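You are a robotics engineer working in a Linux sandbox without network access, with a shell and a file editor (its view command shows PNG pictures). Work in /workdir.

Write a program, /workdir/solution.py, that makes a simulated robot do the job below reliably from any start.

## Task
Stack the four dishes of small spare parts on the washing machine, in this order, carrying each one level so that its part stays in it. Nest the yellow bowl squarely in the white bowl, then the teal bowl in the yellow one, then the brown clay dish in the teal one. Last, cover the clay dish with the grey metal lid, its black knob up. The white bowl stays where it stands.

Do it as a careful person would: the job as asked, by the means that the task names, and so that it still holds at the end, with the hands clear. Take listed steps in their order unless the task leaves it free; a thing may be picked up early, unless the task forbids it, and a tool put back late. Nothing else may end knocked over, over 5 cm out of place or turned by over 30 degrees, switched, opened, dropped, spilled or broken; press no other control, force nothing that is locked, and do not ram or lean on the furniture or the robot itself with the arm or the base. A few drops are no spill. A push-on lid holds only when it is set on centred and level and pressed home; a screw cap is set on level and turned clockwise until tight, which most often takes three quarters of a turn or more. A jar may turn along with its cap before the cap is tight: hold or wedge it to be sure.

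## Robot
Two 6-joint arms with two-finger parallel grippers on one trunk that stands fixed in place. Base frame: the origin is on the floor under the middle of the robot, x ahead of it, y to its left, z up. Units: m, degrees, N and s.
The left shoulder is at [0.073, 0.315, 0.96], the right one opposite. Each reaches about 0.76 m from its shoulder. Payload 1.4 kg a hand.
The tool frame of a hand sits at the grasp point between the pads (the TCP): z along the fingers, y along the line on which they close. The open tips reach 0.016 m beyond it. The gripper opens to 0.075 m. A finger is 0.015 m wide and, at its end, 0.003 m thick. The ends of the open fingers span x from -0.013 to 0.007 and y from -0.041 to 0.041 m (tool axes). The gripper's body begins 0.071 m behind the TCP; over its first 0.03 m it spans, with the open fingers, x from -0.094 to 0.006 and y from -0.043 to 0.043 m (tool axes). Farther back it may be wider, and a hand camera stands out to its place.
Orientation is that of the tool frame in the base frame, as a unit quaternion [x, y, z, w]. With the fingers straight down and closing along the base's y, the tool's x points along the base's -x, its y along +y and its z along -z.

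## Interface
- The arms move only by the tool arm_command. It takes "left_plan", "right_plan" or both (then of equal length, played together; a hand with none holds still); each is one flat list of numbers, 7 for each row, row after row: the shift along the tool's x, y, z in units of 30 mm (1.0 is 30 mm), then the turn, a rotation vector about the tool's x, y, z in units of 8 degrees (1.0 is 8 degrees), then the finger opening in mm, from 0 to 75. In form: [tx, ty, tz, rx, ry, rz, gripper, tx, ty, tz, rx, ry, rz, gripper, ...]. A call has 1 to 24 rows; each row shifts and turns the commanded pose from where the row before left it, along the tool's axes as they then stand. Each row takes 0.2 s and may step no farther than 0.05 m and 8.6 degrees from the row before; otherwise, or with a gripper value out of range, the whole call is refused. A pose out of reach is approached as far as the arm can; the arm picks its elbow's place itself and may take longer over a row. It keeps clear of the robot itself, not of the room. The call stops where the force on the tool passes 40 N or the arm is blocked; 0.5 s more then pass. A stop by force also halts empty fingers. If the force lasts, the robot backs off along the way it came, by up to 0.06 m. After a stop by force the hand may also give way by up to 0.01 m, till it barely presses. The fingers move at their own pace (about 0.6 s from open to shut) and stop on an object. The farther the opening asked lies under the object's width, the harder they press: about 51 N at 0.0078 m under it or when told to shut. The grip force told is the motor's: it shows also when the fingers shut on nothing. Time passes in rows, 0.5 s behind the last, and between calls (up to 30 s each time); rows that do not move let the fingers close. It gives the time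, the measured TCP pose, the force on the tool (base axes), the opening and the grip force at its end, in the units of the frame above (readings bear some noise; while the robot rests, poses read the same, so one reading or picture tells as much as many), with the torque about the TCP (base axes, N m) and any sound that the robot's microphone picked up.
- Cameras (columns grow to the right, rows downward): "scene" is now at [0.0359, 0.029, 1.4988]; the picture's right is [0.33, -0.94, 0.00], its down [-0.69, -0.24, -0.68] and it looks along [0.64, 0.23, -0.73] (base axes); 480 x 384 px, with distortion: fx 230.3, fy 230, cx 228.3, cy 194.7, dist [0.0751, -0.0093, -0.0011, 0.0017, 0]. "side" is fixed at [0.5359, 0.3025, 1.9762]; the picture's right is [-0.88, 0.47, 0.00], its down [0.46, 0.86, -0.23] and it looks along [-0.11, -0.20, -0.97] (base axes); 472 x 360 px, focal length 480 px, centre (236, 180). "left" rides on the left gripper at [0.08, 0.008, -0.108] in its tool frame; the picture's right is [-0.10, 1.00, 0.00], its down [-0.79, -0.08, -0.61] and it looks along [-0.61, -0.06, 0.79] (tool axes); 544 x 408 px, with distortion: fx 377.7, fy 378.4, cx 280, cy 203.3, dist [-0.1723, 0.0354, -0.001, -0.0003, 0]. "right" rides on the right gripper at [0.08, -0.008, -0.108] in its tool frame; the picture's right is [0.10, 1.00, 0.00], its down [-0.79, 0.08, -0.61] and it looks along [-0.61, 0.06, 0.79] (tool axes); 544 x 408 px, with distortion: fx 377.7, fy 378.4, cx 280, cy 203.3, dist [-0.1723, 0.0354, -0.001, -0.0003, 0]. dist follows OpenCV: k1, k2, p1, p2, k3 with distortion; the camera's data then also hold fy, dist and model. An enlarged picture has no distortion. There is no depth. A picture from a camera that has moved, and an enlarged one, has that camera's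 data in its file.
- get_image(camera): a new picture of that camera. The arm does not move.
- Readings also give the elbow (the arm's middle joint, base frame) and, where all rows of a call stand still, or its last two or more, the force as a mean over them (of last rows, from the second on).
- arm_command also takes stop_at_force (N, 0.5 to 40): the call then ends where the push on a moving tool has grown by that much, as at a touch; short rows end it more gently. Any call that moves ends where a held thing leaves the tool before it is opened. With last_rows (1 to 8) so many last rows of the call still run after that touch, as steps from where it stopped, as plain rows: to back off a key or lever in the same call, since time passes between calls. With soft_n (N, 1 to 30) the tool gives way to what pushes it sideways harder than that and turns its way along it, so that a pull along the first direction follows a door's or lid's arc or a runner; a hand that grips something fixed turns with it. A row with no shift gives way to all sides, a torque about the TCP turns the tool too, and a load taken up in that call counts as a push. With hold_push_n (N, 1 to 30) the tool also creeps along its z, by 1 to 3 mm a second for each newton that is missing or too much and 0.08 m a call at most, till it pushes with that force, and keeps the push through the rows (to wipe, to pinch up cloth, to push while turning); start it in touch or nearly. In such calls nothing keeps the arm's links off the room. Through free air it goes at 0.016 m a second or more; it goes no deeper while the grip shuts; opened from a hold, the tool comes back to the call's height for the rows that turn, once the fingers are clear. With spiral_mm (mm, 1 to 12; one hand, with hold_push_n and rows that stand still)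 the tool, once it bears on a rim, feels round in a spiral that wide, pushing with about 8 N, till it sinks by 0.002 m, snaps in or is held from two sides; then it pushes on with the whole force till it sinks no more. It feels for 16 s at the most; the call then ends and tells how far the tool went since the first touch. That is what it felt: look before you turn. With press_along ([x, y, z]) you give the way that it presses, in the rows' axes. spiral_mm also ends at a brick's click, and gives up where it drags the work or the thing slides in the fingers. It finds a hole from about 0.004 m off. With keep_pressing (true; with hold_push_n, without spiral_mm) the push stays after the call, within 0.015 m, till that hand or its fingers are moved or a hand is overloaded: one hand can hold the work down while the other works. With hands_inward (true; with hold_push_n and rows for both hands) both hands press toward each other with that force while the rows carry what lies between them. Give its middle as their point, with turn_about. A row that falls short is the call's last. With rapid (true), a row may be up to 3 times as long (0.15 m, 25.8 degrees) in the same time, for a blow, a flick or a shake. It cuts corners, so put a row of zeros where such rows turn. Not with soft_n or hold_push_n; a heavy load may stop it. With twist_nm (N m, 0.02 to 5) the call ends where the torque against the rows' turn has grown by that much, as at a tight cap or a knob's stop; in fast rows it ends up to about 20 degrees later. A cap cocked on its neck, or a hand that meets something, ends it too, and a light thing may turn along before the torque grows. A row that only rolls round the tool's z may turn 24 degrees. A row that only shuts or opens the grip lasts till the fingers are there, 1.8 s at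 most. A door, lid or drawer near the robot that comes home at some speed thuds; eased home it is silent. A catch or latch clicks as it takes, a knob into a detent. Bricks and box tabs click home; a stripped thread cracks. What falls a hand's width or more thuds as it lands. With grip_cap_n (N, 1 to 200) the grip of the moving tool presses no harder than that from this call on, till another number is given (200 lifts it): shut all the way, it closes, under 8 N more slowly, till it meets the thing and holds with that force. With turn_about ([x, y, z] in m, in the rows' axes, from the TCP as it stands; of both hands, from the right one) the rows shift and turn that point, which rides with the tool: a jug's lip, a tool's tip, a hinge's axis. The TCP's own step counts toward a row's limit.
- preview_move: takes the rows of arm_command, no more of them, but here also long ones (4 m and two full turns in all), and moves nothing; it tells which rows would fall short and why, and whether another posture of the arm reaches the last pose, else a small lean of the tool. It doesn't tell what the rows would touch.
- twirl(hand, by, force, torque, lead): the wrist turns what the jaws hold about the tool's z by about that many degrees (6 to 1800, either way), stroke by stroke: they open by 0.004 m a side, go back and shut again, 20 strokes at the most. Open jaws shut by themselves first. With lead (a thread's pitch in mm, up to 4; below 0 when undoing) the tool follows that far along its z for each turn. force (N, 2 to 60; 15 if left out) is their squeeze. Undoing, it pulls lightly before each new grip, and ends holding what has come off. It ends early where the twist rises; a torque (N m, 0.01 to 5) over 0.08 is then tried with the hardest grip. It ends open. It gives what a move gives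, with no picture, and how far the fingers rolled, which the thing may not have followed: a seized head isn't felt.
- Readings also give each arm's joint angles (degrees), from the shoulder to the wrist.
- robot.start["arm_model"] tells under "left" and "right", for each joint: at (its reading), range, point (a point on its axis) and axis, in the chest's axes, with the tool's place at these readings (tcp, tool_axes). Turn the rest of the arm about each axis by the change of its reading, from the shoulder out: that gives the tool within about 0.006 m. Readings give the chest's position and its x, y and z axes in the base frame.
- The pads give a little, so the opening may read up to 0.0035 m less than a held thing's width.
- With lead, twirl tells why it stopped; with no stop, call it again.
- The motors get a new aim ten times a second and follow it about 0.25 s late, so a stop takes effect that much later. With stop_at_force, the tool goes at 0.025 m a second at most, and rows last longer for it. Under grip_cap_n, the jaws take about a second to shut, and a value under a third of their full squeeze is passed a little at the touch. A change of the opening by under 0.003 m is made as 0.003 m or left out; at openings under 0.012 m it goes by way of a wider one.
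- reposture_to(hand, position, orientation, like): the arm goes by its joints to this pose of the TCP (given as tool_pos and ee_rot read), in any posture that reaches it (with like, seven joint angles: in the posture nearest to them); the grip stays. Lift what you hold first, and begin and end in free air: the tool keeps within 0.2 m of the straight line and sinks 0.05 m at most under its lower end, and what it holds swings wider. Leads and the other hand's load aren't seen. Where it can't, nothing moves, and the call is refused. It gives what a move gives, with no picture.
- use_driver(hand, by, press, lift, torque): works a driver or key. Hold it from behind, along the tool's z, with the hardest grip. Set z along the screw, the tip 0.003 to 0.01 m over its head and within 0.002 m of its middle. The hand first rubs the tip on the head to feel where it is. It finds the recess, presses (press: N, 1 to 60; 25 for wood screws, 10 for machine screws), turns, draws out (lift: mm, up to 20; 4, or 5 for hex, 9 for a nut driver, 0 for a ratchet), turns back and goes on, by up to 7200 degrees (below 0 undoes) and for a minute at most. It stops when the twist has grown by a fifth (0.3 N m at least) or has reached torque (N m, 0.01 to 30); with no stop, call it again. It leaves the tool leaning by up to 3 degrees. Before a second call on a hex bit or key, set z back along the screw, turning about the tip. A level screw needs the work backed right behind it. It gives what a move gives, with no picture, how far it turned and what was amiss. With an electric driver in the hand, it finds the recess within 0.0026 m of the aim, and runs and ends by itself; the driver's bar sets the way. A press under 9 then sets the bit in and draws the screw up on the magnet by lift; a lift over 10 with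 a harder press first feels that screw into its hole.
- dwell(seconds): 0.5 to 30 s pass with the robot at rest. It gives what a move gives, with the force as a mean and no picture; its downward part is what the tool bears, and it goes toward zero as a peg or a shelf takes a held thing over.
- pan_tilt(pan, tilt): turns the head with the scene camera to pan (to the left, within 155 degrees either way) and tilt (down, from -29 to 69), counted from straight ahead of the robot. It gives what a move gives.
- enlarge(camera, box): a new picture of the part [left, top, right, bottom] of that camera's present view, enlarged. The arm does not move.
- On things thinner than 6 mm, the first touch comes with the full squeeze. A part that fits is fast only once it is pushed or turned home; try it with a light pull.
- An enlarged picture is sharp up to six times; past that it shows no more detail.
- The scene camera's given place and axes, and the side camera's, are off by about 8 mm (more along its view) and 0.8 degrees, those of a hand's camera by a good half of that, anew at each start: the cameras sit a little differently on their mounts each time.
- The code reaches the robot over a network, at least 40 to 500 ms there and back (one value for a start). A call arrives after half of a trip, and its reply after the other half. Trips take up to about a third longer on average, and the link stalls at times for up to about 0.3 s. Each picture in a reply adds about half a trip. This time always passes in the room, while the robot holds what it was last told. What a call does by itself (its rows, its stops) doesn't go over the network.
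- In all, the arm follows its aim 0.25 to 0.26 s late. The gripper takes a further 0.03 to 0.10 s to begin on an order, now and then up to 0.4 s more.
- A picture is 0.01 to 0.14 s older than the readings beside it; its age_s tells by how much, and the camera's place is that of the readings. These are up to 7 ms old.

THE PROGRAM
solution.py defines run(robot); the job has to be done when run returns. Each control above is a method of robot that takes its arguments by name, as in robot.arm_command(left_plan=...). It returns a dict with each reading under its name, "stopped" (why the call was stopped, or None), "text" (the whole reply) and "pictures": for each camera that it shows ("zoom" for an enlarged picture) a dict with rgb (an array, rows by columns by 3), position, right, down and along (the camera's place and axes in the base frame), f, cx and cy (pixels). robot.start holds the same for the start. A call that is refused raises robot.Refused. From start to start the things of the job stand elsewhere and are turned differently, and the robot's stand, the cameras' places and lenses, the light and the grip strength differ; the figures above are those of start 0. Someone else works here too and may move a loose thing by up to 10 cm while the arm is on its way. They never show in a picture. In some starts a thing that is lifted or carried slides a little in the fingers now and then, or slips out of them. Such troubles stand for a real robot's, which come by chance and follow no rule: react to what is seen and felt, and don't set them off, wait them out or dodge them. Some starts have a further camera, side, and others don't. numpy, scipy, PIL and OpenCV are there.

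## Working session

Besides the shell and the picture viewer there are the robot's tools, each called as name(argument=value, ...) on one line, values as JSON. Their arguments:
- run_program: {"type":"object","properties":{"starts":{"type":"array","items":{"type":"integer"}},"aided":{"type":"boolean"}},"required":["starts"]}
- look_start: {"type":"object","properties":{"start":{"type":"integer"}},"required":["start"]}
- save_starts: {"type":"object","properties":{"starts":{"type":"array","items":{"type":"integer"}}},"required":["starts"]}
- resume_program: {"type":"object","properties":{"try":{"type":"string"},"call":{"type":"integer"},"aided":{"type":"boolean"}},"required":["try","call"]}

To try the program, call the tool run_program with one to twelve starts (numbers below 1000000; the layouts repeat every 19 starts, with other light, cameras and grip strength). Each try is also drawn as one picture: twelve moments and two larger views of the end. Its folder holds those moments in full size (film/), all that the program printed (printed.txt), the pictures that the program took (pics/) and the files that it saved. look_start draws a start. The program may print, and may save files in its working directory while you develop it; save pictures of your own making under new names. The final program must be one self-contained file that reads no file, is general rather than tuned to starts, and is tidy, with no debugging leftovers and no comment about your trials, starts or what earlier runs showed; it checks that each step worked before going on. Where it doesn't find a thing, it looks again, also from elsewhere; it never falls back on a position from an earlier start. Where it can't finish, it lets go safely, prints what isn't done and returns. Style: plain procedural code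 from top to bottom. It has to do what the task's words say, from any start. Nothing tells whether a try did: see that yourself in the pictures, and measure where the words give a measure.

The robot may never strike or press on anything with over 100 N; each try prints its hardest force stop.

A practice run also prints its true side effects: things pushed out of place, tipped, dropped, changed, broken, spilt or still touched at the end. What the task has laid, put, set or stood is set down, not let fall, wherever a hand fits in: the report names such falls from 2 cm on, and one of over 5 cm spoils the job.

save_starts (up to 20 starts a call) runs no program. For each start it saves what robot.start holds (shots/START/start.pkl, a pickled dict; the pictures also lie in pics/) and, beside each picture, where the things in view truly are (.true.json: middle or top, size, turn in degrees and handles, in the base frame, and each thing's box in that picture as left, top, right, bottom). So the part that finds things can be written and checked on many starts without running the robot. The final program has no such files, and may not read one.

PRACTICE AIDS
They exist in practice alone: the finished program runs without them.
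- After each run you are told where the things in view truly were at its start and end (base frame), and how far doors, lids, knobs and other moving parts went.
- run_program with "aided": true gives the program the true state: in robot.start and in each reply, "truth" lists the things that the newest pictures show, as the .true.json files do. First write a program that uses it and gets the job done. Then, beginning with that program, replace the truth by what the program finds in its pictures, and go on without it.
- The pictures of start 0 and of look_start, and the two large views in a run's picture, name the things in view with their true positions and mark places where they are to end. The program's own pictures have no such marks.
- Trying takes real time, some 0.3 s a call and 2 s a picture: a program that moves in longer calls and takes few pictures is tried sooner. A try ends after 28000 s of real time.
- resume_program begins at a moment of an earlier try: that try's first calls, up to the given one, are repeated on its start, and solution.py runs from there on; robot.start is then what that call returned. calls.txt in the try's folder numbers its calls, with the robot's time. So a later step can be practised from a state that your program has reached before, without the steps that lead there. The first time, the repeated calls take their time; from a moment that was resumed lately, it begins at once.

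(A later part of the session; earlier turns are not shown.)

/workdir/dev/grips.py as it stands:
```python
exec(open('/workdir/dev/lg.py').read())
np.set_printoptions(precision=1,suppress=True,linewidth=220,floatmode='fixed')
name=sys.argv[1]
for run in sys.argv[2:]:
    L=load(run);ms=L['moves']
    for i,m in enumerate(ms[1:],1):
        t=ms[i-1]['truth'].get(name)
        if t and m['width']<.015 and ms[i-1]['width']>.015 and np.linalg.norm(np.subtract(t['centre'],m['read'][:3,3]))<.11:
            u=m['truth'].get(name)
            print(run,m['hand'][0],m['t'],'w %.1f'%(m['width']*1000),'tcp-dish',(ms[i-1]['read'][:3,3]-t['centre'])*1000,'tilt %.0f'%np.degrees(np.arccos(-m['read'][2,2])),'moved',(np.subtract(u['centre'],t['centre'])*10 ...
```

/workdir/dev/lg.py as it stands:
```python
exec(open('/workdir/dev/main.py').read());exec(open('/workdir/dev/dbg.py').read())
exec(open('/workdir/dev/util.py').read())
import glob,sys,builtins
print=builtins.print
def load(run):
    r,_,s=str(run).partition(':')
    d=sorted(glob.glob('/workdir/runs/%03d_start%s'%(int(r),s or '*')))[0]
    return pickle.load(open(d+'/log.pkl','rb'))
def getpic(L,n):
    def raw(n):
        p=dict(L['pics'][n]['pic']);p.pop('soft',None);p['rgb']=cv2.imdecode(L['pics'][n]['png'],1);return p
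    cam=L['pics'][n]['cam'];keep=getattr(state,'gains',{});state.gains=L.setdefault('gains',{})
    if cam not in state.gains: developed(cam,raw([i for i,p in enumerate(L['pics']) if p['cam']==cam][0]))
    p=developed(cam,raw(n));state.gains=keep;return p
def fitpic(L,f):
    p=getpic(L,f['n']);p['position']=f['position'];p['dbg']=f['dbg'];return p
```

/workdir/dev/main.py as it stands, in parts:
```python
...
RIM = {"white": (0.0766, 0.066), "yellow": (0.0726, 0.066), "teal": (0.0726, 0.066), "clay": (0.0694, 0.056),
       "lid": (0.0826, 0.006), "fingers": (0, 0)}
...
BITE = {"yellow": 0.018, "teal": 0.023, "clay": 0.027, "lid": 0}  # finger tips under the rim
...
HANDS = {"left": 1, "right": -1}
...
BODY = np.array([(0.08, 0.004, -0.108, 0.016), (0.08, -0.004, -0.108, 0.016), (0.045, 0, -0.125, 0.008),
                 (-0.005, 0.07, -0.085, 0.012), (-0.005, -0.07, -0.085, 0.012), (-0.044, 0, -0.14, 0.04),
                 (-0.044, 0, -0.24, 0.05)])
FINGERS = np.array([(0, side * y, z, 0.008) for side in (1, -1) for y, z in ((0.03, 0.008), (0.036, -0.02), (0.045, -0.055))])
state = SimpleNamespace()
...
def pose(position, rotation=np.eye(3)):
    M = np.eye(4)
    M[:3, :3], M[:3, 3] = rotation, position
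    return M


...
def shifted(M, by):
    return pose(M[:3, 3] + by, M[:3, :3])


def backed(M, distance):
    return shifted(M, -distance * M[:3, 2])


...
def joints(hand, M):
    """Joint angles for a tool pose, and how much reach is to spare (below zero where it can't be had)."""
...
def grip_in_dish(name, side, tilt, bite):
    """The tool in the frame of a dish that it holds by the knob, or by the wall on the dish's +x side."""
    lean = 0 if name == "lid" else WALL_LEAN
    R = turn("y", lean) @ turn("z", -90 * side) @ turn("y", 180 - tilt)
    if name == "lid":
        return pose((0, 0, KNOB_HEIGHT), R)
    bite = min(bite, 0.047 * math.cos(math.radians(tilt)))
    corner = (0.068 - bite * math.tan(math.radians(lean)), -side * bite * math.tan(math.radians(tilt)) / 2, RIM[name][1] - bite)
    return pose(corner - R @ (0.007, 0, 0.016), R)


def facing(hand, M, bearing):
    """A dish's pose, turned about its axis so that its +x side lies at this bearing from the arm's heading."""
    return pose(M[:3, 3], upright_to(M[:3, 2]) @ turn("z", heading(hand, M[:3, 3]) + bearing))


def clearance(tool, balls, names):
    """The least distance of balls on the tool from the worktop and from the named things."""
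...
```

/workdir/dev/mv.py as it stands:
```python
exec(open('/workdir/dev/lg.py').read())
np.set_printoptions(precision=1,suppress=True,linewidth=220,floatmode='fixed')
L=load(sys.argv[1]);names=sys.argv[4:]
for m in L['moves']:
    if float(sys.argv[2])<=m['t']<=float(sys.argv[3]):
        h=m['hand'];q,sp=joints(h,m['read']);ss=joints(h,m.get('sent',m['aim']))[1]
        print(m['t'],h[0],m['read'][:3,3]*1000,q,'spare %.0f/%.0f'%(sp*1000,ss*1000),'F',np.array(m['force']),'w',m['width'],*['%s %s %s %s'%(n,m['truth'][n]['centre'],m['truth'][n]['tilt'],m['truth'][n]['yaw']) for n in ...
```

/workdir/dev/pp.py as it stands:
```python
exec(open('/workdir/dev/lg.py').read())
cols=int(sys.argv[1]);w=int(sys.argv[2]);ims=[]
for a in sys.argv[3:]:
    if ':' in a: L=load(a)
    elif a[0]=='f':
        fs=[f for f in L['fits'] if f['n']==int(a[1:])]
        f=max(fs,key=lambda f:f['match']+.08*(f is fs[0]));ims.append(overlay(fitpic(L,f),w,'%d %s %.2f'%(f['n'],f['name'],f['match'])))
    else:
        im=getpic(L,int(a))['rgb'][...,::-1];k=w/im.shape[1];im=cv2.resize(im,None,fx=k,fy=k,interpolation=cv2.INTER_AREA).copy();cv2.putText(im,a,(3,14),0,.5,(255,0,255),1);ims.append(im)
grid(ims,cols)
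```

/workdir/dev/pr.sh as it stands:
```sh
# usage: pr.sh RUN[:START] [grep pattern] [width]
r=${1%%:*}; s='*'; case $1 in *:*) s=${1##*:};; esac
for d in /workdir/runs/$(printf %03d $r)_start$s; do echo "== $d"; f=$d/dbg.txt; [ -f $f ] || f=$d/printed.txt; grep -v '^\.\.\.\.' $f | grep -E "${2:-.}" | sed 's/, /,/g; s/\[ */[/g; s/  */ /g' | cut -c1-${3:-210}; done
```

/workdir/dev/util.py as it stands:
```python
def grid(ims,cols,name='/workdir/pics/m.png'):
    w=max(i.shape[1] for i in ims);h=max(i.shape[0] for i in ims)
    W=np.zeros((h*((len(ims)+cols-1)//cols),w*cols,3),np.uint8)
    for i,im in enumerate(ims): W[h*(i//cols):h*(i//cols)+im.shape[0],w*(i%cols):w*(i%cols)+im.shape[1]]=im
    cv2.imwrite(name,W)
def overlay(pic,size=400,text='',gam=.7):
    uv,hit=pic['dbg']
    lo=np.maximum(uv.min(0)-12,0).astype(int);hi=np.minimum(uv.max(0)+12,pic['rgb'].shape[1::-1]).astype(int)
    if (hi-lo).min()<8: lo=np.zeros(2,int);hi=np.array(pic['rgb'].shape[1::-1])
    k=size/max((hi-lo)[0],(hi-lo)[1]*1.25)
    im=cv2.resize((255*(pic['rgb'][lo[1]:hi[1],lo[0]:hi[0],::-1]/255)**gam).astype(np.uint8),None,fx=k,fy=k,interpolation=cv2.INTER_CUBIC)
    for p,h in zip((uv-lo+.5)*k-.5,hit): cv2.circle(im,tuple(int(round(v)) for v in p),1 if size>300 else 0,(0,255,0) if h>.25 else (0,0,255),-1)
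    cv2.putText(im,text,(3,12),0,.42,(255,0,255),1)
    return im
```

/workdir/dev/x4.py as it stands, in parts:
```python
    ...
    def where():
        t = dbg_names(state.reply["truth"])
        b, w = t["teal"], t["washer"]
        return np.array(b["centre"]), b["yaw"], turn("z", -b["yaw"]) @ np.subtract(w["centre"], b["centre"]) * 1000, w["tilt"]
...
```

View /workdir/runs/025_start55/film.png

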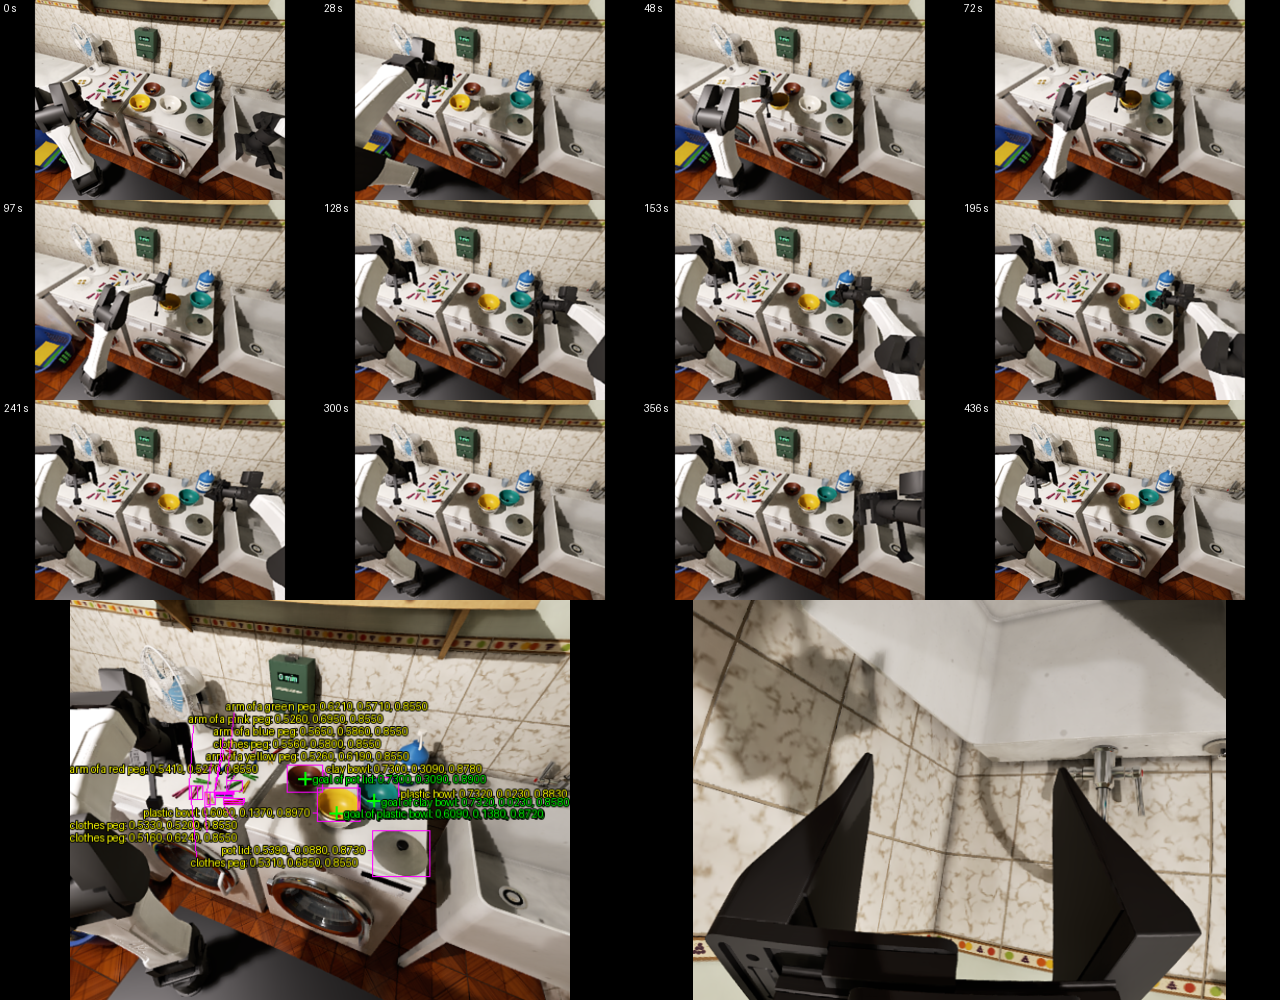

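```bash
cd /workdir && python3 dev/pp.py 4 390 25:55 36 37 38 49 f36 f37 f38 f49 f45 f46 f47 f48; python3 dev/grips.py teal 25:55 25:49 25:52 25:59 24:49 25:54 24:47 18:17 18:2 19:16 2>&1 | cut -c1-220
```

```text
25:55 r 144.4 w 4.3 tcp-dish [-63.6  45.7  36.8] tilt 67 moved [ 1.0 14.0  2.0] 4 12.0
25:55 r 222.4 w 11.5 tcp-dish [-63.0  39.3  36.2] tilt 67 moved [-3.0  5.0  1.0] 2 3.0
25:49 r 119.4 w 2.8 tcp-dish [-56.9  47.6  33.1] tilt 61 moved [ 2.0 12.0  2.0] 2 13.0
25:49 r 208.4 w 9.8 tcp-dish [-54.9  46.3  33.4] tilt 61 moved [ 1.0 12.0  2.0] 3 11.0
25:52 r 113.7 w 5.2 tcp-dish [-51.0  49.8  37.1] tilt 67 moved [ 6.0 12.0  1.0] 2 11.0
25:52 l 270.4 w 12.0 tcp-dish [ 8.7 66.0 62.0] tilt 75 moved [1.0 1.0 0.0] 2 1.0
25:59 r 113.5 w 2.5 tcp-dish [-57.5  36.6  27.5] tilt 62 moved [ 4.0 12.0  1.0] 2 13.0
24:49 r 112.3 w 4.8 tcp-dish [-54.6  46.5  33.0] tilt 61 moved [1.0 8.0 1.0] 1 7.0
25:54 r 102.4 w 6.6 tcp-dish [ -7.7 -69.2  24.2] tilt 55 moved [ 9.0 -5.0  1.0] 1 -9.0
24:47 r 124.2 w 6.7 tcp-dish [ -1.3 -62.6  46.7] tilt 64 moved [13.0 -6.0  1.0] 1 -20.0
18:17 r 104.8 w 6.1 tcp-dish [-65.1  35.8  39.3] tilt 67 moved [1.0 8.0 2.0] 3 8.0
18:17 r 161.2 w 7.6 tcp-dish [ 12.1 -61.9  47.5] tilt 69 moved [14.0  1.0  2.0] 1 -11.0
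18:2 r 137.2 w 6.2 tcp-dish [  8.8 -71.2  25.7] tilt 55 moved [ 8.0 -2.0  1.0] 1 -11.0
19:16 r 139.5 w 5.4 tcp-dish [ -9.2 -66.2  23.5] tilt 55 moved [ 8.0 -1.0  1.0] 2 -7.0
```

View /workdir/pics/m.png

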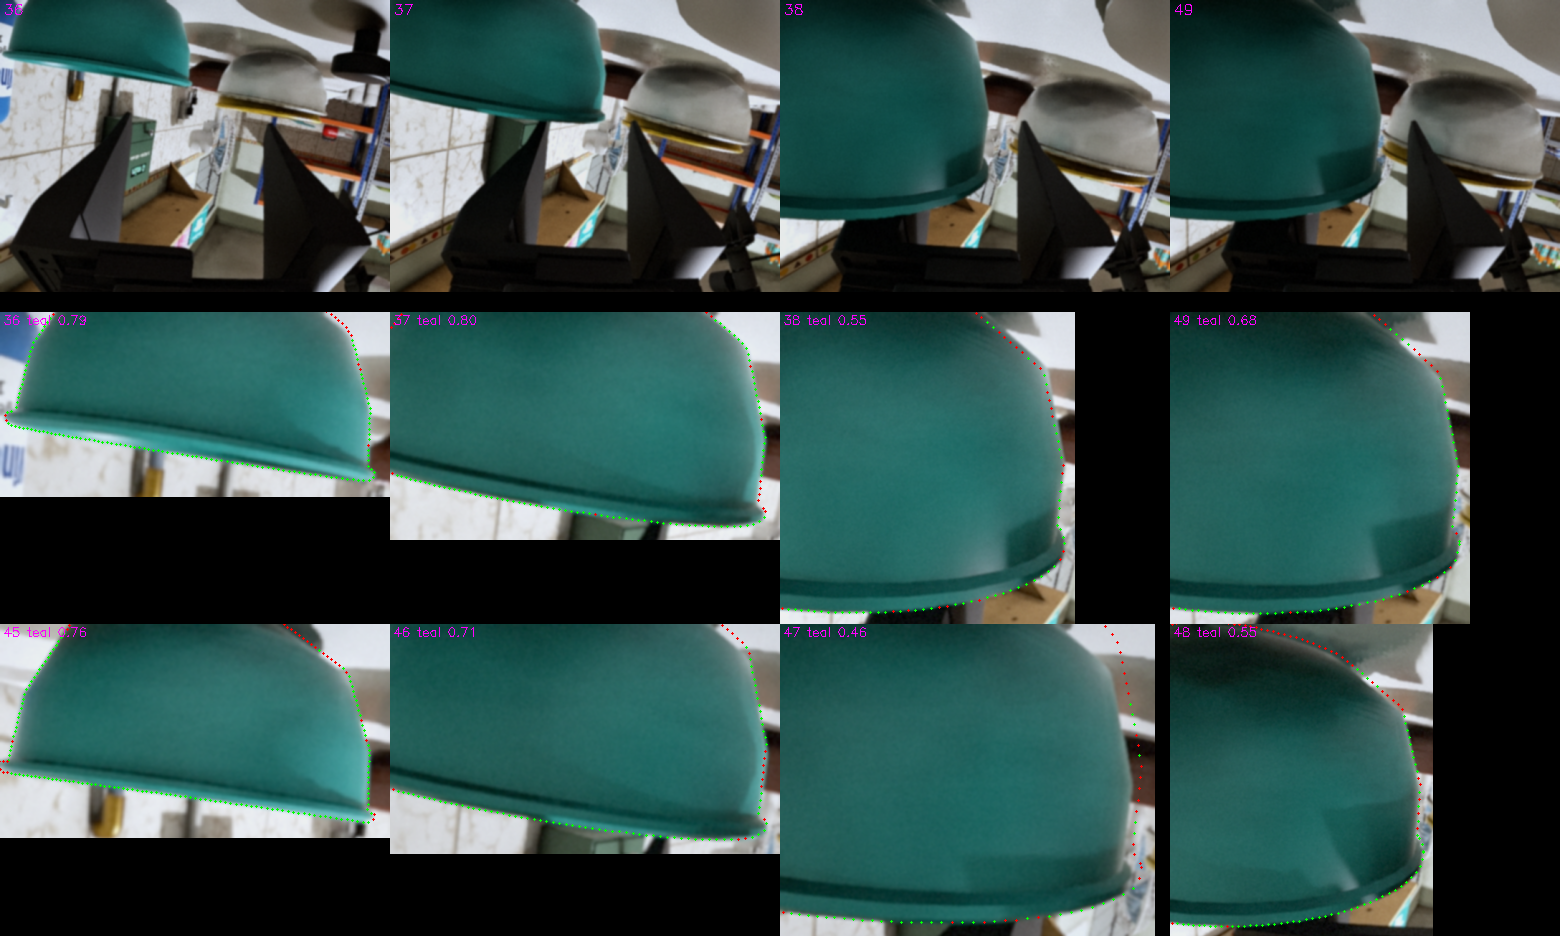

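```bash
cd /workdir && cat dev/grips.py; cat > dev/grips2.py <<'E'
import pickle,glob,sys,numpy as np,collections,math
R=collections.defaultdict(list)
for d in sorted(sum([glob.glob('/workdir/runs/%03d_*'%int(r)) for r in sys.argv[1:]],[])):
    L=pickle.load(open(d+'/log.pkl','rb'));M=L['moves']
    for a,b,c in zip(M,M[1:],M[2:]):
        if a['width']>.04 and a['width']<.05 and b['width']<.02 and a['hand']==b['hand']:
            T=a['read'];n=min((n for n in ('yellow','teal','clay') if n in a['truth']),key=lambda n:np.linalg.norm(T[:3,3]-a['truth'][n]['centre']),default=None)
            if not n or n not in c['truth'] or a['truth'][n]['centre'][2]>.89: continue
            p,q=a['truth'][n],c['truth'][n];f=T[:3,2]*(1,1,0);f/=np.linalg.norm(f)
            rad=(T[:3,3]-p['centre'])*(1,1,0);rad-=f*(rad@f);rad/=np.linalg.norm(rad);side=np.sign(np.cross(f,rad)[2])
            mv=np.subtract(q['centre'],p['centre'])*1000
            R[n,int(round(math.degrees(math.acos(-T[2,2]))/5)*5),a['hand'][0],int(side)].append((mv@f,mv@rad,side*((q['yaw']-p['yaw']+180)%360-180),q['tilt'],c['width']*1000))
np.set_printoptions(precision=1,suppress=True,linewidth=200,floatmode='fixed')
print('forward radial yaw tilt width')
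for k,v in sorted(R.items()): print(k,len(v),np.mean(v,0),np.std(v,0),'max w',np.max(v,0)[-1].round(1))
E
python3 dev/grips2.py 18 19 24 25; echo; python3 dev/grips2.py 25 | grep clay; python3 dev/mv.py 25:55 205 233 lid teal | cut -c1-200
```

```text
exec(open('/workdir/dev/lg.py').read())
np.set_printoptions(precision=1,suppress=True,linewidth=220,floatmode='fixed')
name=sys.argv[1]
for run in sys.argv[2:]:
    L=load(run);ms=L['moves']
    for i,m in enumerate(ms[1:],1):
        t=ms[i-1]['truth'].get(name)
        if t and m['width']<.015 and ms[i-1]['width']>.015 and np.linalg.norm(np.subtract(t['centre'],m['read'][:3,3]))<.11:
            u=m['truth'].get(name)
            print(run,m['hand'][0],m['t'],'w %.1f'%(m['width']*1000),'tcp-dish',(ms[i-1]['read'][:3,3]-t['centre'])*1000,'tilt %.0f'%np.degrees(np.arccos(-m['read'][2,2])),'moved',(np.subtract(u['centre'],t['centre'])*1000),u['tilt'],u['yaw']-t['yaw'])
forward radial yaw tilt width
('clay', 35, 'l', 1) 1 [-0.1  4.1  0.0  1.0  4.3] [0.0 0.0 0.0 0.0 0.0] max w 4.3
('clay', 40, 'l', 1) 12 [9.0 1.7 9.4 0.5 5.0] [3.4 2.1 5.0 0.5 1.4] max w 8.5
('clay', 45, 'l', 1) 5 [ 9.4  3.9 13.0  0.2  4.3] [2.8 3.6 4.3 0.4 0.0] max w 4.4
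('clay', 50, 'l', 1) 3 [12.4  2.1 13.0  0.7  5.7] [1.8 2.5 2.4 0.5 1.9] max w 8.4
('clay', 55, 'l', 1) 1 [2.6 6.5 1.0 0.0 7.7] [0.0 0.0 0.0 0.0 0.0] max w 7.7
('clay', 60, 'l', 1) 1 [ 9.9  1.6 10.0  0.0  4.2] [0.0 0.0 0.0 0.0 0.0] max w 4.2
('teal', 40, 'r', -1) 1 [14.9  4.6 18.0  2.0  2.7] [0.0 0.0 0.0 0.0 0.0] max w 2.7
('teal', 45, 'r', -1) 10 [8.6 1.9 8.5 2.3 4.7] [4.2 2.0 3.8 1.7 1.6] max w 6.6
('teal', 50, 'r', -1) 6 [8.0 2.9 7.8 1.8 4.4] [1.9 1.6 2.0 0.7 1.8] max w 6.3
('teal', 55, 'r', -1) 2 [8.2 3.6 7.5 1.0 4.5] [1.7 0.8 1.5 0.0 1.8] max w 6.3
('teal', 60, 'r', 1) 4 [10.6  3.5 11.0  2.0  4.7] [1.9 1.2 2.4 0.7 2.6] max w 9.0
('teal', 65, 'r', -1) 1 [13.7  4.1 20.0  1.0  6.5] [0.0 0.0 0.0 0.0 0.0] max w 6.5
('teal', 65, 'r', 1) 3 [9.9 3.3 8.3 2.7 6.7] [5.1 1.5 3.9 0.9 3.0] max w 10.9
('yellow', 35, 'l', 1) 2 [2.5 2.6 3.0 0.5 3.2] [1.1 0.8 0.0 0.5 0.8] max w 4.0
('yellow', 40, 'l', 1) 16 [8.3 2.8 9.6 2.0 2.5] [4.3 1.5 4.9 0.6 0.1] max w 2.7
('yellow', 45, 'l', 1) 5 [ 9.1  3.0 10.0  2.4  3.2] [1.8 2.0 3.0 0.5 1.4] max w 6.0
('yellow', 50, 'l', 1) 2 [4.8 3.8 6.0 2.0 2.4] [0.2 1.1 0.0 0.0 0.0] max w 2.4

('clay', 35, 'l', 1) 1 [-0.1  4.1  0.0  1.0  4.3] [0.0 0.0 0.0 0.0 0.0] max w 4.3
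('clay', 40, 'l', 1) 5 [6.7 3.0 7.0 0.6 4.6] [1.7 0.9 2.9 0.5 0.7] max w 5.9
('clay', 45, 'l', 1) 2 [ 8.1  4.9 10.5  0.5  4.3] [3.9 0.2 5.5 0.5 0.1] max w 4.4
('clay', 50, 'l', 1) 2 [11.5  3.9 14.5  0.5  4.3] [1.4 0.2 1.5 0.5 0.1] max w 4.4
('clay', 60, 'l', 1) 1 [ 9.9  1.6 10.0  0.0  4.2] [0.0 0.0 0.0 0.0 0.0] max w 4.2
206.4 r [669.4  10.0 929.8] [ 18.5  71.7  25.0  26.3  45.1 -34.5] spare 2/3 F [-9.8 -3.5 -0.8] w 0.045 lid [0.55, -0.081, 0.873] 0 90.0 teal [0.73, -0.025, 0.883] 0 110.0
207.8 r [663.6   9.0 893.2] [ 18.6  73.2  28.2  25.3  45.2 -34.5] spare 4/3 F [-4.1 -1.9 -1.5] w 0.045 lid [0.55, -0.081, 0.873] 0 90.0 teal [0.732, -0.024, 0.887] 7 110.0
209.5 r [668.9   8.3 929.6] [ 18.4  72.7  22.6  28.4  45.4 -34.7] spare 2/1 F [-16.1  -5.7  -3.1] w 0.045 lid [0.55, -0.081, 0.873] 0 90.0 teal [0.727, -0.027, 0.886] 5 110.0
211.6 r [663.3  10.1 912.5] [ 18.7  71.1  28.7  25.6  45.2 -34.5] spare 4/3 F [5.4 0.9 1.8] w 0.045 lid [0.55, -0.081, 0.873] 0 90.0 teal [0.724, -0.028, 0.883] 0 110.0
213.6 r [660.5   9.6 912.0] [ 18.7  68.5  34.1  22.5  45.2 -34.6] spare 8/6 F [15.0  3.6  1.0] w 0.045 lid [0.55, -0.081, 0.873] 0 90.0 teal [0.724, -0.028, 0.883] 0 110.0
215.0 r [658.3  10.4 908.0] [ 18.9  68.3  35.2  22.0  45.2 -34.4] spare 9/6 F [15.9  4.6 -0.8] w 0.045 lid [0.55, -0.081, 0.873] 0 90.0 teal [0.724, -0.028, 0.883] 0 110.0
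216.3 r [659.4  10.6 916.0] [ 18.8  68.1  34.2  22.6  45.3 -34.8] spare 8/6 F [-11.7  -3.0  -1.4] w 0.045 lid [0.55, -0.081, 0.873] 0 90.0 teal [0.724, -0.028, 0.883] 0 110.0
217.7 r [661.0  11.3 919.2] [ 18.8  68.0  34.0  22.2  45.3 -34.8] spare 8/6 F [-9.5 -3.5 -0.5] w 0.045 lid [0.55, -0.081, 0.873] 0 90.0 teal [0.724, -0.028, 0.883] 0 110.0
222.4 r [662.8  12.2 911.2] [ 18.9  69.0  34.0  21.1  45.1 -34.5] spare 8/6 F [10.2  3.3  1.4] w 0.0115 lid [0.55, -0.081, 0.873] 0 90.0 teal [0.721, -0.023, 0.884] 2 113.0
223.8 r [662.6  12.1 911.0] [ 18.9  68.8  34.3  20.9  45.1 -34.5] spare 8/6 F [ 1.3 -0.4  0.2] w 0.0109 lid [0.55, -0.081, 0.873] 0 90.0 teal [0.721, -0.024, 0.884] 2 113.0
225.5 r [655.6   9.2 916.5] [ 18.9  66.8  36.0  22.9  44.8 -34.0] spare 10/8 F [10.1  3.6 -1.2] w 0.0109 lid [0.55, -0.081, 0.873] 0 90.0 teal [0.714, -0.027, 0.887] 0 112.0
227.1 r [659.9  11.6 938.2] [ 19.0  66.3  33.6  23.3  44.6 -33.5] spare 8/8 F [-6.7 -2.4 -2.4] w 0.0109 lid [0.55, -0.081, 0.873] 0 90.0 teal [0.718, -0.025, 0.911] 2 112.0
228.6 r [656.0   9.6 915.6] [ 19.0  65.2  39.9  19.2  44.5 -33.6] spare 13/12 F [12.6  4.1 -1.0] w 0.0109 lid [0.55, -0.081, 0.873] 0 90.0 teal [0.715, -0.026, 0.886] 1 112.0
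232.4 r [664.0  19.8 986.4] [ 19.5  62.9  33.3  20.5  44.7 -34.4] spare 8/7 F [-2.3 -1.0 -0.6] w 0.0 lid [0.55, -0.081, 0.873] 0 90.0 teal [0.746, 0.028, 0.891] 18 104.0
```

```bash
cd /workdir && python3 - <<'E'
s=open('dev/main.py').read()
s=s.replace('''    corner = (0.068 - bite * math.tan(math.radians(lean)), -side * bite * math.tan(math.radians(tilt)) / 2, RIM[name][1] - bite)
''','''    ahead = bite * math.tan(math.radians(tilt)) / 2 - 0.008
    corner = (0.0655 - bite * math.tan(math.radians(lean)), -side * ahead, RIM[name][1] - bite)
''')
open('dev/main.py','w').write(s)
E
cat > dev/t15.py <<'E'
exec(open('/workdir/dev/lg.py').read())
state.worktop=.85
def table(where,name):
    state.where={k:pose(v) for k,v in where.items()};others=[o for o in where if o!=name]
    for hand in HANDS:
        for side in (1,-1):
            rows=[]
            for tilt in (50,55,60,65,70,75):
                g=grip_in_dish(name,side,tilt,BITE[name]);row=[]
                for b in side*np.arange(90,161,10):
                    t=facing(hand,state.where[name],b)@g;ts=(backed(t,.09),backed(t,.045),t,shifted(t,(0,0,.02)))
                    row.append((min(joints(hand,x)[1] for x in ts)*1000,min(clearance(x,np.r_[BODY,FINGERS],others) for x in ts)*1000))
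                rows.append(row)
            if np.max(np.array(rows)[...,0])>0:
                print(hand,side,'bearing 90..160: spare/room')
                for tilt,row in zip((50,55,60,65,70,75),rows): print('  ',tilt,' '.join('%4d/%3d'%r for r in row))
base=dict(white=(.608,.137,.85),yellow=(.608,.137,.865),clay=(.73,.309,.85),lid=(.55,-.081,.85))
for p in ((.73,-.061),(.729,.022)):
    print(p);table({**base,'teal':(*p,.85)},'teal')
E
python3 dev/t15.py
```

```text
(0.73, -0.061)
left 1 bearing 90..160: spare/room
   50  -92/-12  -77/ -3  -67/ 16  -62/ 13  -64/ 13  -72/ 15  -88/  7 -112/ 12
   55  -74/-19  -60/-10  -50/ 13  -46/  6  -49/  7  -60/  9  -78/  0 -106/  7
   60  -59/-32  -44/-11  -35/  7  -32/  0  -36/  1  -48/  2  -68/  0 -102/  4
   65  -43/-33  -29/-10  -20/  2  -18/ -4  -23/ -2  -36/-10  -58/-11  -98/ -5
   70  -28/-38  -14/ -8   -6/ -1   -5/ -8  -11/ -4  -25/-21  -48/-19  -96/-13
   75  -15/-41   -2/ -8    5/ -8    6/-11    0/-12  -14/-21  -38/-21  -94/-21
left -1 bearing 90..160: spare/room
   50  -92/ 11  -77/ 29  -67/ 33  -62/  5  -64/ -4  -72/ -9  -88/-12 -112/ -3
   55  -74/  6  -60/ 17  -50/ 25  -46/  0  -49/-19  -60/-19  -78/-19 -106/-10
   60  -59/  4  -44/  5  -35/ 13  -32/-12  -36/-26  -48/-35  -68/-32 -102/-12
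   65  -43/ -5  -29/ -2  -20/  4  -18/-22  -23/-31  -36/-39  -58/-33  -98/-10
   70  -28/-13  -14/ -7   -6/ -3   -5/-28  -11/-45  -25/-45  -48/-39  -96/ -8
   75  -15/-21   -2/-12    5/-10    6/-30    0/-59  -14/-60  -38/-41  -94/ -8
right 1 bearing 90..160: spare/room
   50  -45/ 16  -29/  8  -19/  9  -14/ 26  -16/ 33  -25/ 33  -41/ 32  -67/ 30
   55  -27/ 12  -12/  0   -2/  4    1/ 16   -1/ 25  -12/ 29  -31/ 29  -63/ 29
   60  -11/  2    3/  1   12/  4   15/  4   11/ 13    0/ 17  -21/ 17  -58/ 17
   65    4/ -9   19/-11   27/ -5   29/ -4   24/  3   11/  7  -11/  7  -56/  7
   70   19/-15   33/-23   41/-13   43/-10   37/ -4   23/  0   -1/  0  -55/  0
   75   32/-17   46/-25   54/-21   55/-12   48/-12   33/ -8    9/ -8  -55/ -8
right -1 bearing 90..160: spare/room
   50  -45/ 33  -29/ 33  -19/ 30  -14/ 14  -16/  6  -25/ 14  -41/ 29  -67/ 27
   55  -27/ 29  -12/ 26   -2/ 18    1/  7   -1/  0  -12/  9  -31/ 18  -63/ 20
   60  -11/ 17    3/ 14   12/  6   15/  1   11/  0    0/  4  -21/  7  -58/ 10
   65    4/  7   19/  5   27/ -2   29/-11   24/-11   11/ -5  -11/  0  -56/  3
   70   19/  0   33/ -3   41/ -7   43/-22   37/-15   23/-13   -1/ -4  -55/ -1
   75   32/ -8   46/-10   54/-12   55/-25   48/-21   33/-20    9/-12  -55/ -8
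(0.729, 0.022)
left 1 bearing 90..160: spare/room
   50  -57/-32  -42/-32  -32/-32  -27/-20  -29/-10  -37/-13  -53/-17  -79/-12
   55  -39/-45  -24/-45  -15/-45  -11/-23  -14/-10  -24/-15  -43/-16  -74/-12
   60  -23/-57   -9/-57    0/-45    2/-23   -1/-12  -13/-14  -34/-16  -70/-13
   65   -7/-62    6/-63   15/-48   17/-23   12/-14   -1/-15  -24/-16  -67/-13
   70    7/-60   21/-61   29/-47   30/-23   24/-16   10/-16  -13/-16  -66/-12
   75   20/-72   33/-62   41/-45   42/-23   35/-18   21/-18   -3/-18  -65/-18
left -1 bearing 90..160: spare/room
   50  -57/ 30  -42/  4  -32/-17  -27/-32  -29/-32  -37/-32  -53/-32  -79/-26
   55  -39/ 27  -24/  3  -15/-22  -11/-43  -14/-45  -24/-45  -43/-45  -74/-29
   60  -23/ 16   -9/  0    0/-24    2/-42   -1/-57  -13/-57  -34/-49  -70/-28
   65   -7/  7    6/  0   15/-30   17/-47   12/-60   -1/-65  -24/-52  -67/-28
   70    7/  0   21/ -2   29/-31   30/-56   24/-60   10/-63  -13/-51  -66/-27
   75   20/ -8   33/ -8   41/-33   42/-58   35/-72   21/-64   -3/-49  -65/-27
right 1 bearing 90..160: spare/room
   50  -74/-12  -59/-16  -49/-13  -44/ -9  -46/ -2  -54/  8  -70/ 23  -95/ 33
   55  -57/-15  -42/-16  -32/-13  -28/-10  -31/ -3  -42/  7  -60/ 21  -90/ 29
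   60  -41/-14  -26/-16  -17/-13  -14/-11  -18/ -5  -30/  5  -51/ 17  -85/ 17
   65  -25/-14  -10/-16   -2/-13    0/-11   -5/ -6  -18/  4  -41/  7  -82/  7
   70  -10/-16    3/-16   11/-13   12/-11    6/ -6   -7/ -4  -30/  0  -80/  0
   75    2/-18   16/-18   23/-20   24/-12   17/-12    3/-10  -20/ -8  -79/ -8
right -1 bearing 90..160: spare/room
   50  -74/ 33  -59/ 30  -49/ 26  -44/ 29  -46/ 33  -54/ 25  -70/  0  -95/-21
   55  -57/ 26  -42/ 18  -32/ 16  -28/ 17  -31/ 23  -42/ 24  -60/  0  -90/-26
   60  -41/ 14  -26/  7  -17/  2  -14/  5  -18/ 13  -30/ 17  -51/ -4  -85/-29
   65  -25/  5  -10/ -1   -2/ -6    0/  0   -5/  3  -18/  7  -41/ -5  -82/-32
   70  -10/ -2    3/ -7   11/ -6   12/ -4    6/ -4   -7/  0  -30/ -7  -80/-36
   75    2/ -9   16/-20   23/-12   24/-12   17/-12    3/ -8  -20/ -9  -79/-38
```

```bash
cd /workdir && cat > dev/movers.py <<'E'
import pickle,glob,sys,numpy as np
np.set_printoptions(precision=3,suppress=True)
for d in sorted(sum([glob.glob('/workdir/runs/%03d_*'%int(r)) for r in sys.argv[1:]],[])):
    try: L=pickle.load(open(d+'/log.pkl','rb'))
    except Exception: continue
    last={};w={'left':.07,'right':.07}
    for m in sorted(L['moves']+L['pics'],key=lambda m:m['t']):
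        was=min(w.values())
        if 'width' in m: w[m['hand']]=m['width']
        for n in ('white','yellow','teal','clay','lid'):
            t=m['truth'].get(n)
            if not t: continue
            c=np.array(t['centre'])
            if n in last and np.linalg.norm((c-last[n][1])[:2])>.018 and abs(c[2]-last[n][1][2])<.002 and (c[2]<.885) and (last[n][2]>.04 or n=='white'):
                print(d[-11:],n,'t',last[n][0],m['t'],last[n][1][:2],'->',c[:2],'%.0f mm'%(1000*np.linalg.norm(c-last[n][1])))
            last[n]=m['t'],c,min(w.values())
E
python3 dev/movers.py 10 11 12 13 14 15 16 17 18 19 20 24 25; sh dev/pr.sh 25:56 | sed -n '/begin teal/,/begin clay/p' | grep -v "bear\|down t" | cut -c1-200 | head -32;  sh dev/pr.sh 25:49 | sed -n '/begin teal/,/begin clay/p' | cut -c1-200 | head -22
```

```text
/013_start1 lid t 534.0 536.6 [ 0.471 -0.16 ] -> [ 0.53  -0.182] 63 mm
024_start38 lid t 240.4 242.2 [ 0.45  -0.096] -> [ 0.499 -0.06 ] 61 mm
024_start43 lid t 252.2 254.7 [ 0.439 -0.121] -> [ 0.487 -0.142] 52 mm
024_start45 lid t 330.1 333.4 [ 0.48  -0.137] -> [ 0.526 -0.11 ] 53 mm
024_start46 lid t 341.9 343.8 [ 0.449 -0.167] -> [ 0.534 -0.156] 86 mm
025_start55 teal t 316.1 319.5 [0.724 0.018] -> [0.758 0.039] 40 mm
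snap begin teal call 75
plan teal right -130 -130 45 0.4
 fit 33 right teal d [-4.4 1.1 6.3] tilt [0.7 -0.6] m 0.78 c 1 dbt 0.6 err [-0. 3. -1.]
 fit 34 right teal d [0.6 -3.9 0.6] tilt [0.5 -0.6] m 0.79 c 1 dbt 0.6 err [1. -1. -1.]
 fit 35 right teal d [0.2 -2.2 2.2] tilt [0.5 -0.6] m 0.68 c 1 dbt 0.5 err [1. -3. 1.]
 fit 36 right teal d [0.1 -0.4 -0.2] tilt [0.5 -0.6] m 0.67 c 1 dbt 0.6 err [1. -3. 1.]
 before close t 103.3 w 0.0448 0.2 F [-2.4,1.1,-2.5] lag [0. 1. -3.] | yellow [0.51,0.085,0.902] 1 80.0 | teal [0.63,-0.109,0.883] 0 90.0 | part [0. 0.] 0
 touch t 107.6 w 0.0027 8.4 F [0.3,0.7,-0.2] lag [-0. 0. -3.] | yellow [0.51,0.085,0.902] 1 80.0 | teal [0.633,-0.114,0.884] 1 85.0 | part [8. 1.] 1
 closed t 108.6 w 0.0027 16.0 F [-2.8,0.4,-0.8] lag [-1. 0. -3.] | yellow [0.51,0.085,0.902] 1 80.0 | teal [0.633,-0.114,0.884] 1 84.0 | part [7. 1.] 1
 fit 37 scene teal d [0.5 -5.7 2.9] tilt [1.5 -1. ] m 0.53 c 1 dbt 2.6 err [2. 2. -5.]
 lifted t 112.0 w 0.0027 16.2 F [3.1,1.9,0.0] lag [-2. -1. -5.] | yellow [0.51,0.085,0.902] 1 80.0 | teal [0.632,-0.114,0.901] 1 85.0 | part [8. 1.] 1
 fit 38 scene teal d [1.1 -0.5 -0.2] tilt [0.4 0.1] m 0.63 c 1 dbt 2.3 err [3. 1. -6.]
 beside t 117.3 w 0.0027 15.6 F [-9.1,-4.4,-5.3] lag [-2. -1. -4.] | yellow [0.51,0.085,0.902] 1 80.0 | teal [0.605,-0.066,0.991] 1 90.0 | part [8. 1.] 1
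 fit 39 scene yellow d [-0.2 -0.1 0.2] tilt [-0.2 0.4] m 0.78 c 1 dbt 1.7 err [3. 1. -7.]
 way t 119.8 w 0.0027 15.6 F [8.0,3.1,-0.2] lag [-2. -1. -8.] | yellow [0.51,0.085,0.902] 1 80.0 | teal [0.578,-0.023,0.987] 1 94.0 | part [8. 1.] 1
 way t 123.6 w 0.0027 16.2 F [-5.1,-5.2,-3.5] lag [-1. -1. -4.] | yellow [0.51,0.085,0.902] 1 80.0 | teal [0.514,0.082,0.995] 2 106.0 | part [7. 4.] 2
 fit 40 scene teal d [0.8 -2.4 -0.7] tilt [-0.7 0.4] m 0.70 c 1 dbt 1.8 err [1. 1. -6.]
 over [3.1 -3.4 3.1] 0.8
 fit 40 scene yellow d [0.4 0.2 0.1] tilt [-0.2 0.3] m 0.20 c 1 dbt 2.7 err [3. 1. -7.]
The teal bowl: the yellow bowl doesn't show under it.
 SETBACK t 123.6 w 0.0027 16.2 F [-5.1,-5.2,-3.5] lag [-1. -1. -4.] | yellow [0.51,0.085,0.902] 1 80.0 | teal [0.514,0.082,0.995] 2 106.0 | part [7. 4.] 2
 fit 41 scene teal d [-12.5 -4.6 -14. ] tilt [1.2 -0.7] m 0.10 c 0 dbt 4.8 err [-138. 195. 27.]
 fit 42 scene teal d [7. -4. 0.2] tilt [0.7 -0.5] m 0.74 c 1 dbt 1.7 err [4. 2. -7.]
 stands? teal [129.3 -197.5 -48.7] [0.7 -0.5]
 fit 43 scene yellow d [-0.1 -0. 0.1] tilt [-0.2 0.4] m 0.83 c 1 dbt 1.7 err [2. 1. -7.]
 stands? yellow [-0.6 0.4 2.2] [-0.2 0.4]
 fit 44 scene clay d [-0.2 -0.1 0.2] tilt [-0.2 -0.2] m 0.59 c 1 dbt 1.7 err [1. 1. -3.]
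 fit 45 scene lid d [-3. 0.3 5. ] tilt [0.2 0.8] m 0.87 c 1 dbt 1.1 err [1. 2. -0.]
snap begin teal call 123
plan teal right -110 -130 45 0.6
 fit 46 right teal d [-4.2 -0.2 8.6] tilt [-0.1 -0.2] m 0.79 c 1 dbt 0.6 err [1. 2. 1.]
 fit 47 right teal d [0.1 -2.8 -0.3] tilt [-0.6 -0.3] m 0.73 c 1 dbt 0.9 err [1. -1. 1.]
snap begin teal call 84
plan teal right 140 120 60 6.2
 fit 38 right teal d [10.1 13.7 -2.9] tilt [-2.1 1.2] m 0.69 c 1 dbt 0.7 err [5. 2. 11.]
 fit 39 right teal d [-1.2 8. -1.3] tilt [-2. 0.1] m 0.83 c 1 dbt 1.5 err [3. 11. 10.]
 fit 40 right teal d [-1.8 -0.2 2.1] tilt [-2. 0.2] m 0.68 c 1 dbt 0.4 err [2. 11. 12.]
 fit 41 right teal d [0. -0. -0.1] tilt [-2. 0.2] m 0.76 c 1 dbt 0.5 err [2. 11. 12.]
 before close t 114.8 w 0.045 0.1 F [-1.0,-0.5,-2.4] lag [-2. 0. -9.] | yellow [0.611,0.069,0.896] 0 90.0 | teal [0.73,-0.13,0.883] 0 90.0 | part [0. 0.] 0
 touch t 119.4 w 0.0028 7.4 F [3.6,0.7,0.2] lag [-3. 0. -7.] | yellow [0.611,0.069,0.896] 0 90.0 | teal [0.732,-0.118,0.885] 2 103.0 | part [6. 3.] 2
 closed t 120.4 w 0.0028 15.8 F [3.5,1.0,0.0] lag [-3. 0. -7.] | yellow [0.611,0.069,0.896] 0 90.0 | teal [0.732,-0.118,0.885] 2 103.0 | part [5. 3.] 2
 fit 42 scene teal d [1.3 12.3 1.5] tilt [-0.4 0.7] m 0.51 c 1 dbt 2.5 err [-7. -11. 14.]
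 lifted t 121.8 w 0.0028 16.2 F [0.8,-0.5,-2.3] lag [-4. -1. -7.] | yellow [0.611,0.069,0.896] 0 90.0 | teal [0.731,-0.119,0.9] 1 101.0 | part [6. 2.] 1
 fit 43 scene teal d [3. 1.5 -2.1] tilt [-1.6 1.4] m 0.45 c 0 dbt 2.3 err [-8. -10. 13.]
 beside t 127.0 w 0.0026 15.7 F [6.9,2.3,-1.7] lag [-3. -1. -11.] | yellow [0.611,0.069,0.896] 0 90.0 | teal [0.706,-0.089,0.985] 3 86.0 | part [7. 1.] 3
 fit 44 scene yellow d [0.3 0.1 -0.4] tilt [0. 0.4] m 0.83 c 1 dbt 1.8 err [-5. -10. 13.]
 way t 129.9 w 0.0026 15.4 F [7.9,2.9,0.9] lag [-2. -0. -12.] | yellow [0.611,0.069,0.896] 0 90.0 | teal [0.677,-0.041,0.985] 3 90.0 | part [7. 2.] 3
 way t 133.9 w 0.0024 15.6 F [1.2,0.1,-0.2] lag [-2. -1. -6.] | yellow [0.611,0.069,0.896] 0 90.0 | teal [0.616,0.07,0.989] 6 102.0 | part [6. 4.] 6
 fit 45 scene teal d [0.9 -1. -2. ] tilt [-2.4 -3.3] m 0.48 c 0 dbt 2.1 err [-8. -10. 14.]
 over [3.4 2.6 4. ] 4.1
 fit 46 scene teal d [-0.2 0. -0.4] tilt [0.1 -0.4] m 0.46 c 0 dbt 2.2 err [-8. -10. 14.]
 over [0.4 0.3 1.1] 0.4
 fit 46 scene yellow d [0. 0.1 0. ] tilt [0.1 0.4] m 0.36 c 1 dbt 1.8 err [-5. -10. 13.]
snap over teal call 113
```

```bash
cd /workdir && sh dev/pr.sh 25:49 | sed -n '/over teal/,/begin teal/p' | grep -v "down t" | cut -c1-170 | head -24; for n in white yellow teal clay; do echo $n $(cat runs/01[89]_*/dbg.txt runs/02[45]_*/dbg.txt | grep -B1 "snap over\|show under" | grep "scene $n" | sed 's/.* m \([0-9.]*\) .*/\1/' | sort -n); done; echo; for n in yellow teal clay lid; do echo $n held $(cat runs/02[5]_*/dbg.txt | grep -B1 "  bear \|  over \| lifted \| beside " | grep "scene $n" | sed 's/.* m \([0-9.]*\) .*/\1/' | sort -n | head -30); done
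```

```text
snap over teal call 113
 fit 47 scene teal d [-0.4 -0.7 -1.2] tilt [-1.8 -0.6] m 0.48 c 0 dbt 2.1 err [-7. -10. 14.]
 fit 48 scene teal d [0.1 0.5 1.8] tilt [-0.5 0.1] m 0.47 c 0 dbt 2.0 err [-7. -10. 15.]
 bear [-0.1 0.2 34.1] [-0.5 0.1] sunk 2.7 excess 0.0
 fit 49 scene teal d [-1. 0.7 -0.5] tilt [-0. -0.1] m 0.33 c 0 dbt 2.2 err [-7. -9. 14.]
 bear [-2.1 0.6 24.4] [-0. -0.1] sunk 9.4 excess 0.0
 fit 50 scene teal d [-0.2 0. -1.2] tilt [-0.1 -0.4] m 0.32 c 0 dbt 2.2 err [-7. -10. 14.]
 bear [-1. 1.9 20.6] [-0.1 -0.4] sunk 3.2 excess 0.0
 fit 51 scene teal d [-0.2 1.4 0.2] tilt [-0.2 -0.3] m 0.31 c 0 dbt 2.3 err [-6. -9. 14.]
 bear [-0.9 1.5 19. ] [-0.2 -0.3] sunk 1.7 excess 0.0
 fit 52 scene teal d [0.7 -1.1 0.5] tilt [-0.2 -0.2] m 0.30 c 0 dbt 2.3 err [-6. -10. 13.]
 bear [-1.1 0.9 15.9] [-0.2 -0.2] sunk 3.3 excess 0.0
 fit 53 scene teal d [-0.6 1.4 -1.1] tilt [-0.2 -0.2] m 0.31 c 0 dbt 2.4 err [-6. -10. 13.]
 bear [-0.3 0.2 13.6] [-0.2 -0.2] sunk 1.8 excess 2.2
 fit 54 scene teal d [1.1 -1.4 0.8] tilt [0.3 0.1] m 0.29 c 0 dbt 2.4 err [-6. -10. 13.]
 bear [-1.3 -0.8 10.2] [0.3 0.1] sunk 3.7 excess 0.0
 fit 55 scene teal d [1.4 -1.9 0.9] tilt [0.4 0.3] m 0.28 c 0 dbt 2.4 err [-6. -10. 13.]
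The teal bowl: the head doesn't see it in the hand.
 SETBACK t 149.3 w 0.0024 14.3 F [-2.8,-1.1,0.8] lag [-4. 0. -4.] | yellow [0.61,0.068,0.896] 0 90.0 | teal [0.61,0.068,0.931] 0 102.0 | part [5. 2.] 0
 fit 56 scene teal d [-1.6 1.2 -0.3] tilt [-0.2 0.6] m 0.02 c 0 dbt 6.4 err [-130. 168. 54.]
 fit 56 scene teal d [-4. -0.2 -27.3] tilt [-1.5 0.3] m 0.13 c 0 dbt 15.7 err [-132. 167. 27.]
 fit 57 scene teal d [5. 22.1 0.1] tilt [0.7 -0. ] m 0.73 c 1 dbt 1.8 err [-7. -11. 14.]
 stands? teal [122.3 -177.6 -40.4] [0.7 -0. ]
 fit 58 scene yellow d [0. 0. 0.] tilt [0.1 0.4] m 0.82 c 1 dbt 1.9 err [-5. -10. 13.]
white 0.36 0.37 0.38 0.43 0.43 0.43 0.44 0.44 0.45 0.45 0.45 0.45 0.45 0.46 0.46 0.46 0.46 0.47 0.47 0.47 0.47 0.47 0.47 0.48 0.48 0.49 0.49 0.49 0.49 0.50 0.50 0.50 0.50 0.51 0.51 0.51
yellow 0.18 0.20 0.20 0.20 0.23 0.24 0.25 0.27 0.27 0.27 0.28 0.28 0.29 0.29 0.30 0.30 0.30 0.30 0.31 0.31 0.31 0.32 0.33 0.34 0.35 0.35 0.35 0.35 0.35 0.35 0.35 0.35 0.36 0.36 0.36 0.36 0.37 0.37
teal 0.35 0.36 0.36 0.37 0.39 0.39 0.39 0.40 0.40 0.44 0.45 0.45 0.45 0.45 0.45 0.45 0.46 0.46 0.46 0.47 0.47 0.47 0.47 0.47 0.48 0.48 0.48 0.49 0.49 0.50 0.51 0.51 0.51 0.51 0.52
clay 0.20 0.21 0.23 0.24 0.24 0.24 0.25 0.25 0.26 0.26 0.26 0.26 0.27 0.27 0.28 0.28 0.28 0.28 0.29 0.29 0.29 0.30 0.31 0.32 0.33 0.34 0.34 0.35 0.36 0.37 0.38 0.39 0.42 0.42

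yellow held 0.56 0.56 0.56 0.57 0.57 0.57 0.58 0.58 0.58 0.58 0.58 0.58 0.58 0.59 0.59 0.59 0.59 0.60 0.60 0.60 0.60 0.60 0.60 0.60 0.60 0.60 0.60 0.60 0.61 0.61
teal held 0.29 0.30 0.31 0.31 0.31 0.32 0.32 0.32 0.33 0.33 0.33 0.33 0.33 0.34 0.34 0.34 0.34 0.35 0.35 0.35 0.38 0.38 0.38 0.38 0.38 0.38 0.39 0.39 0.39 0.40
clay held 0.52 0.52 0.52 0.52 0.52 0.52 0.53 0.53 0.54 0.57 0.57 0.57 0.57 0.57 0.57 0.57 0.57 0.58 0.58 0.58 0.58 0.58 0.58 0.58 0.58 0.58 0.58 0.58 0.58 0.58
lid held 0.37 0.38 0.38 0.38 0.38 0.39 0.39 0.39 0.39 0.39 0.39 0.39 0.39 0.39 0.40 0.40 0.40 0.40 0.40 0.40 0.40 0.40 0.40 0.41 0.41 0.41 0.41 0.41 0.41 0.42
```

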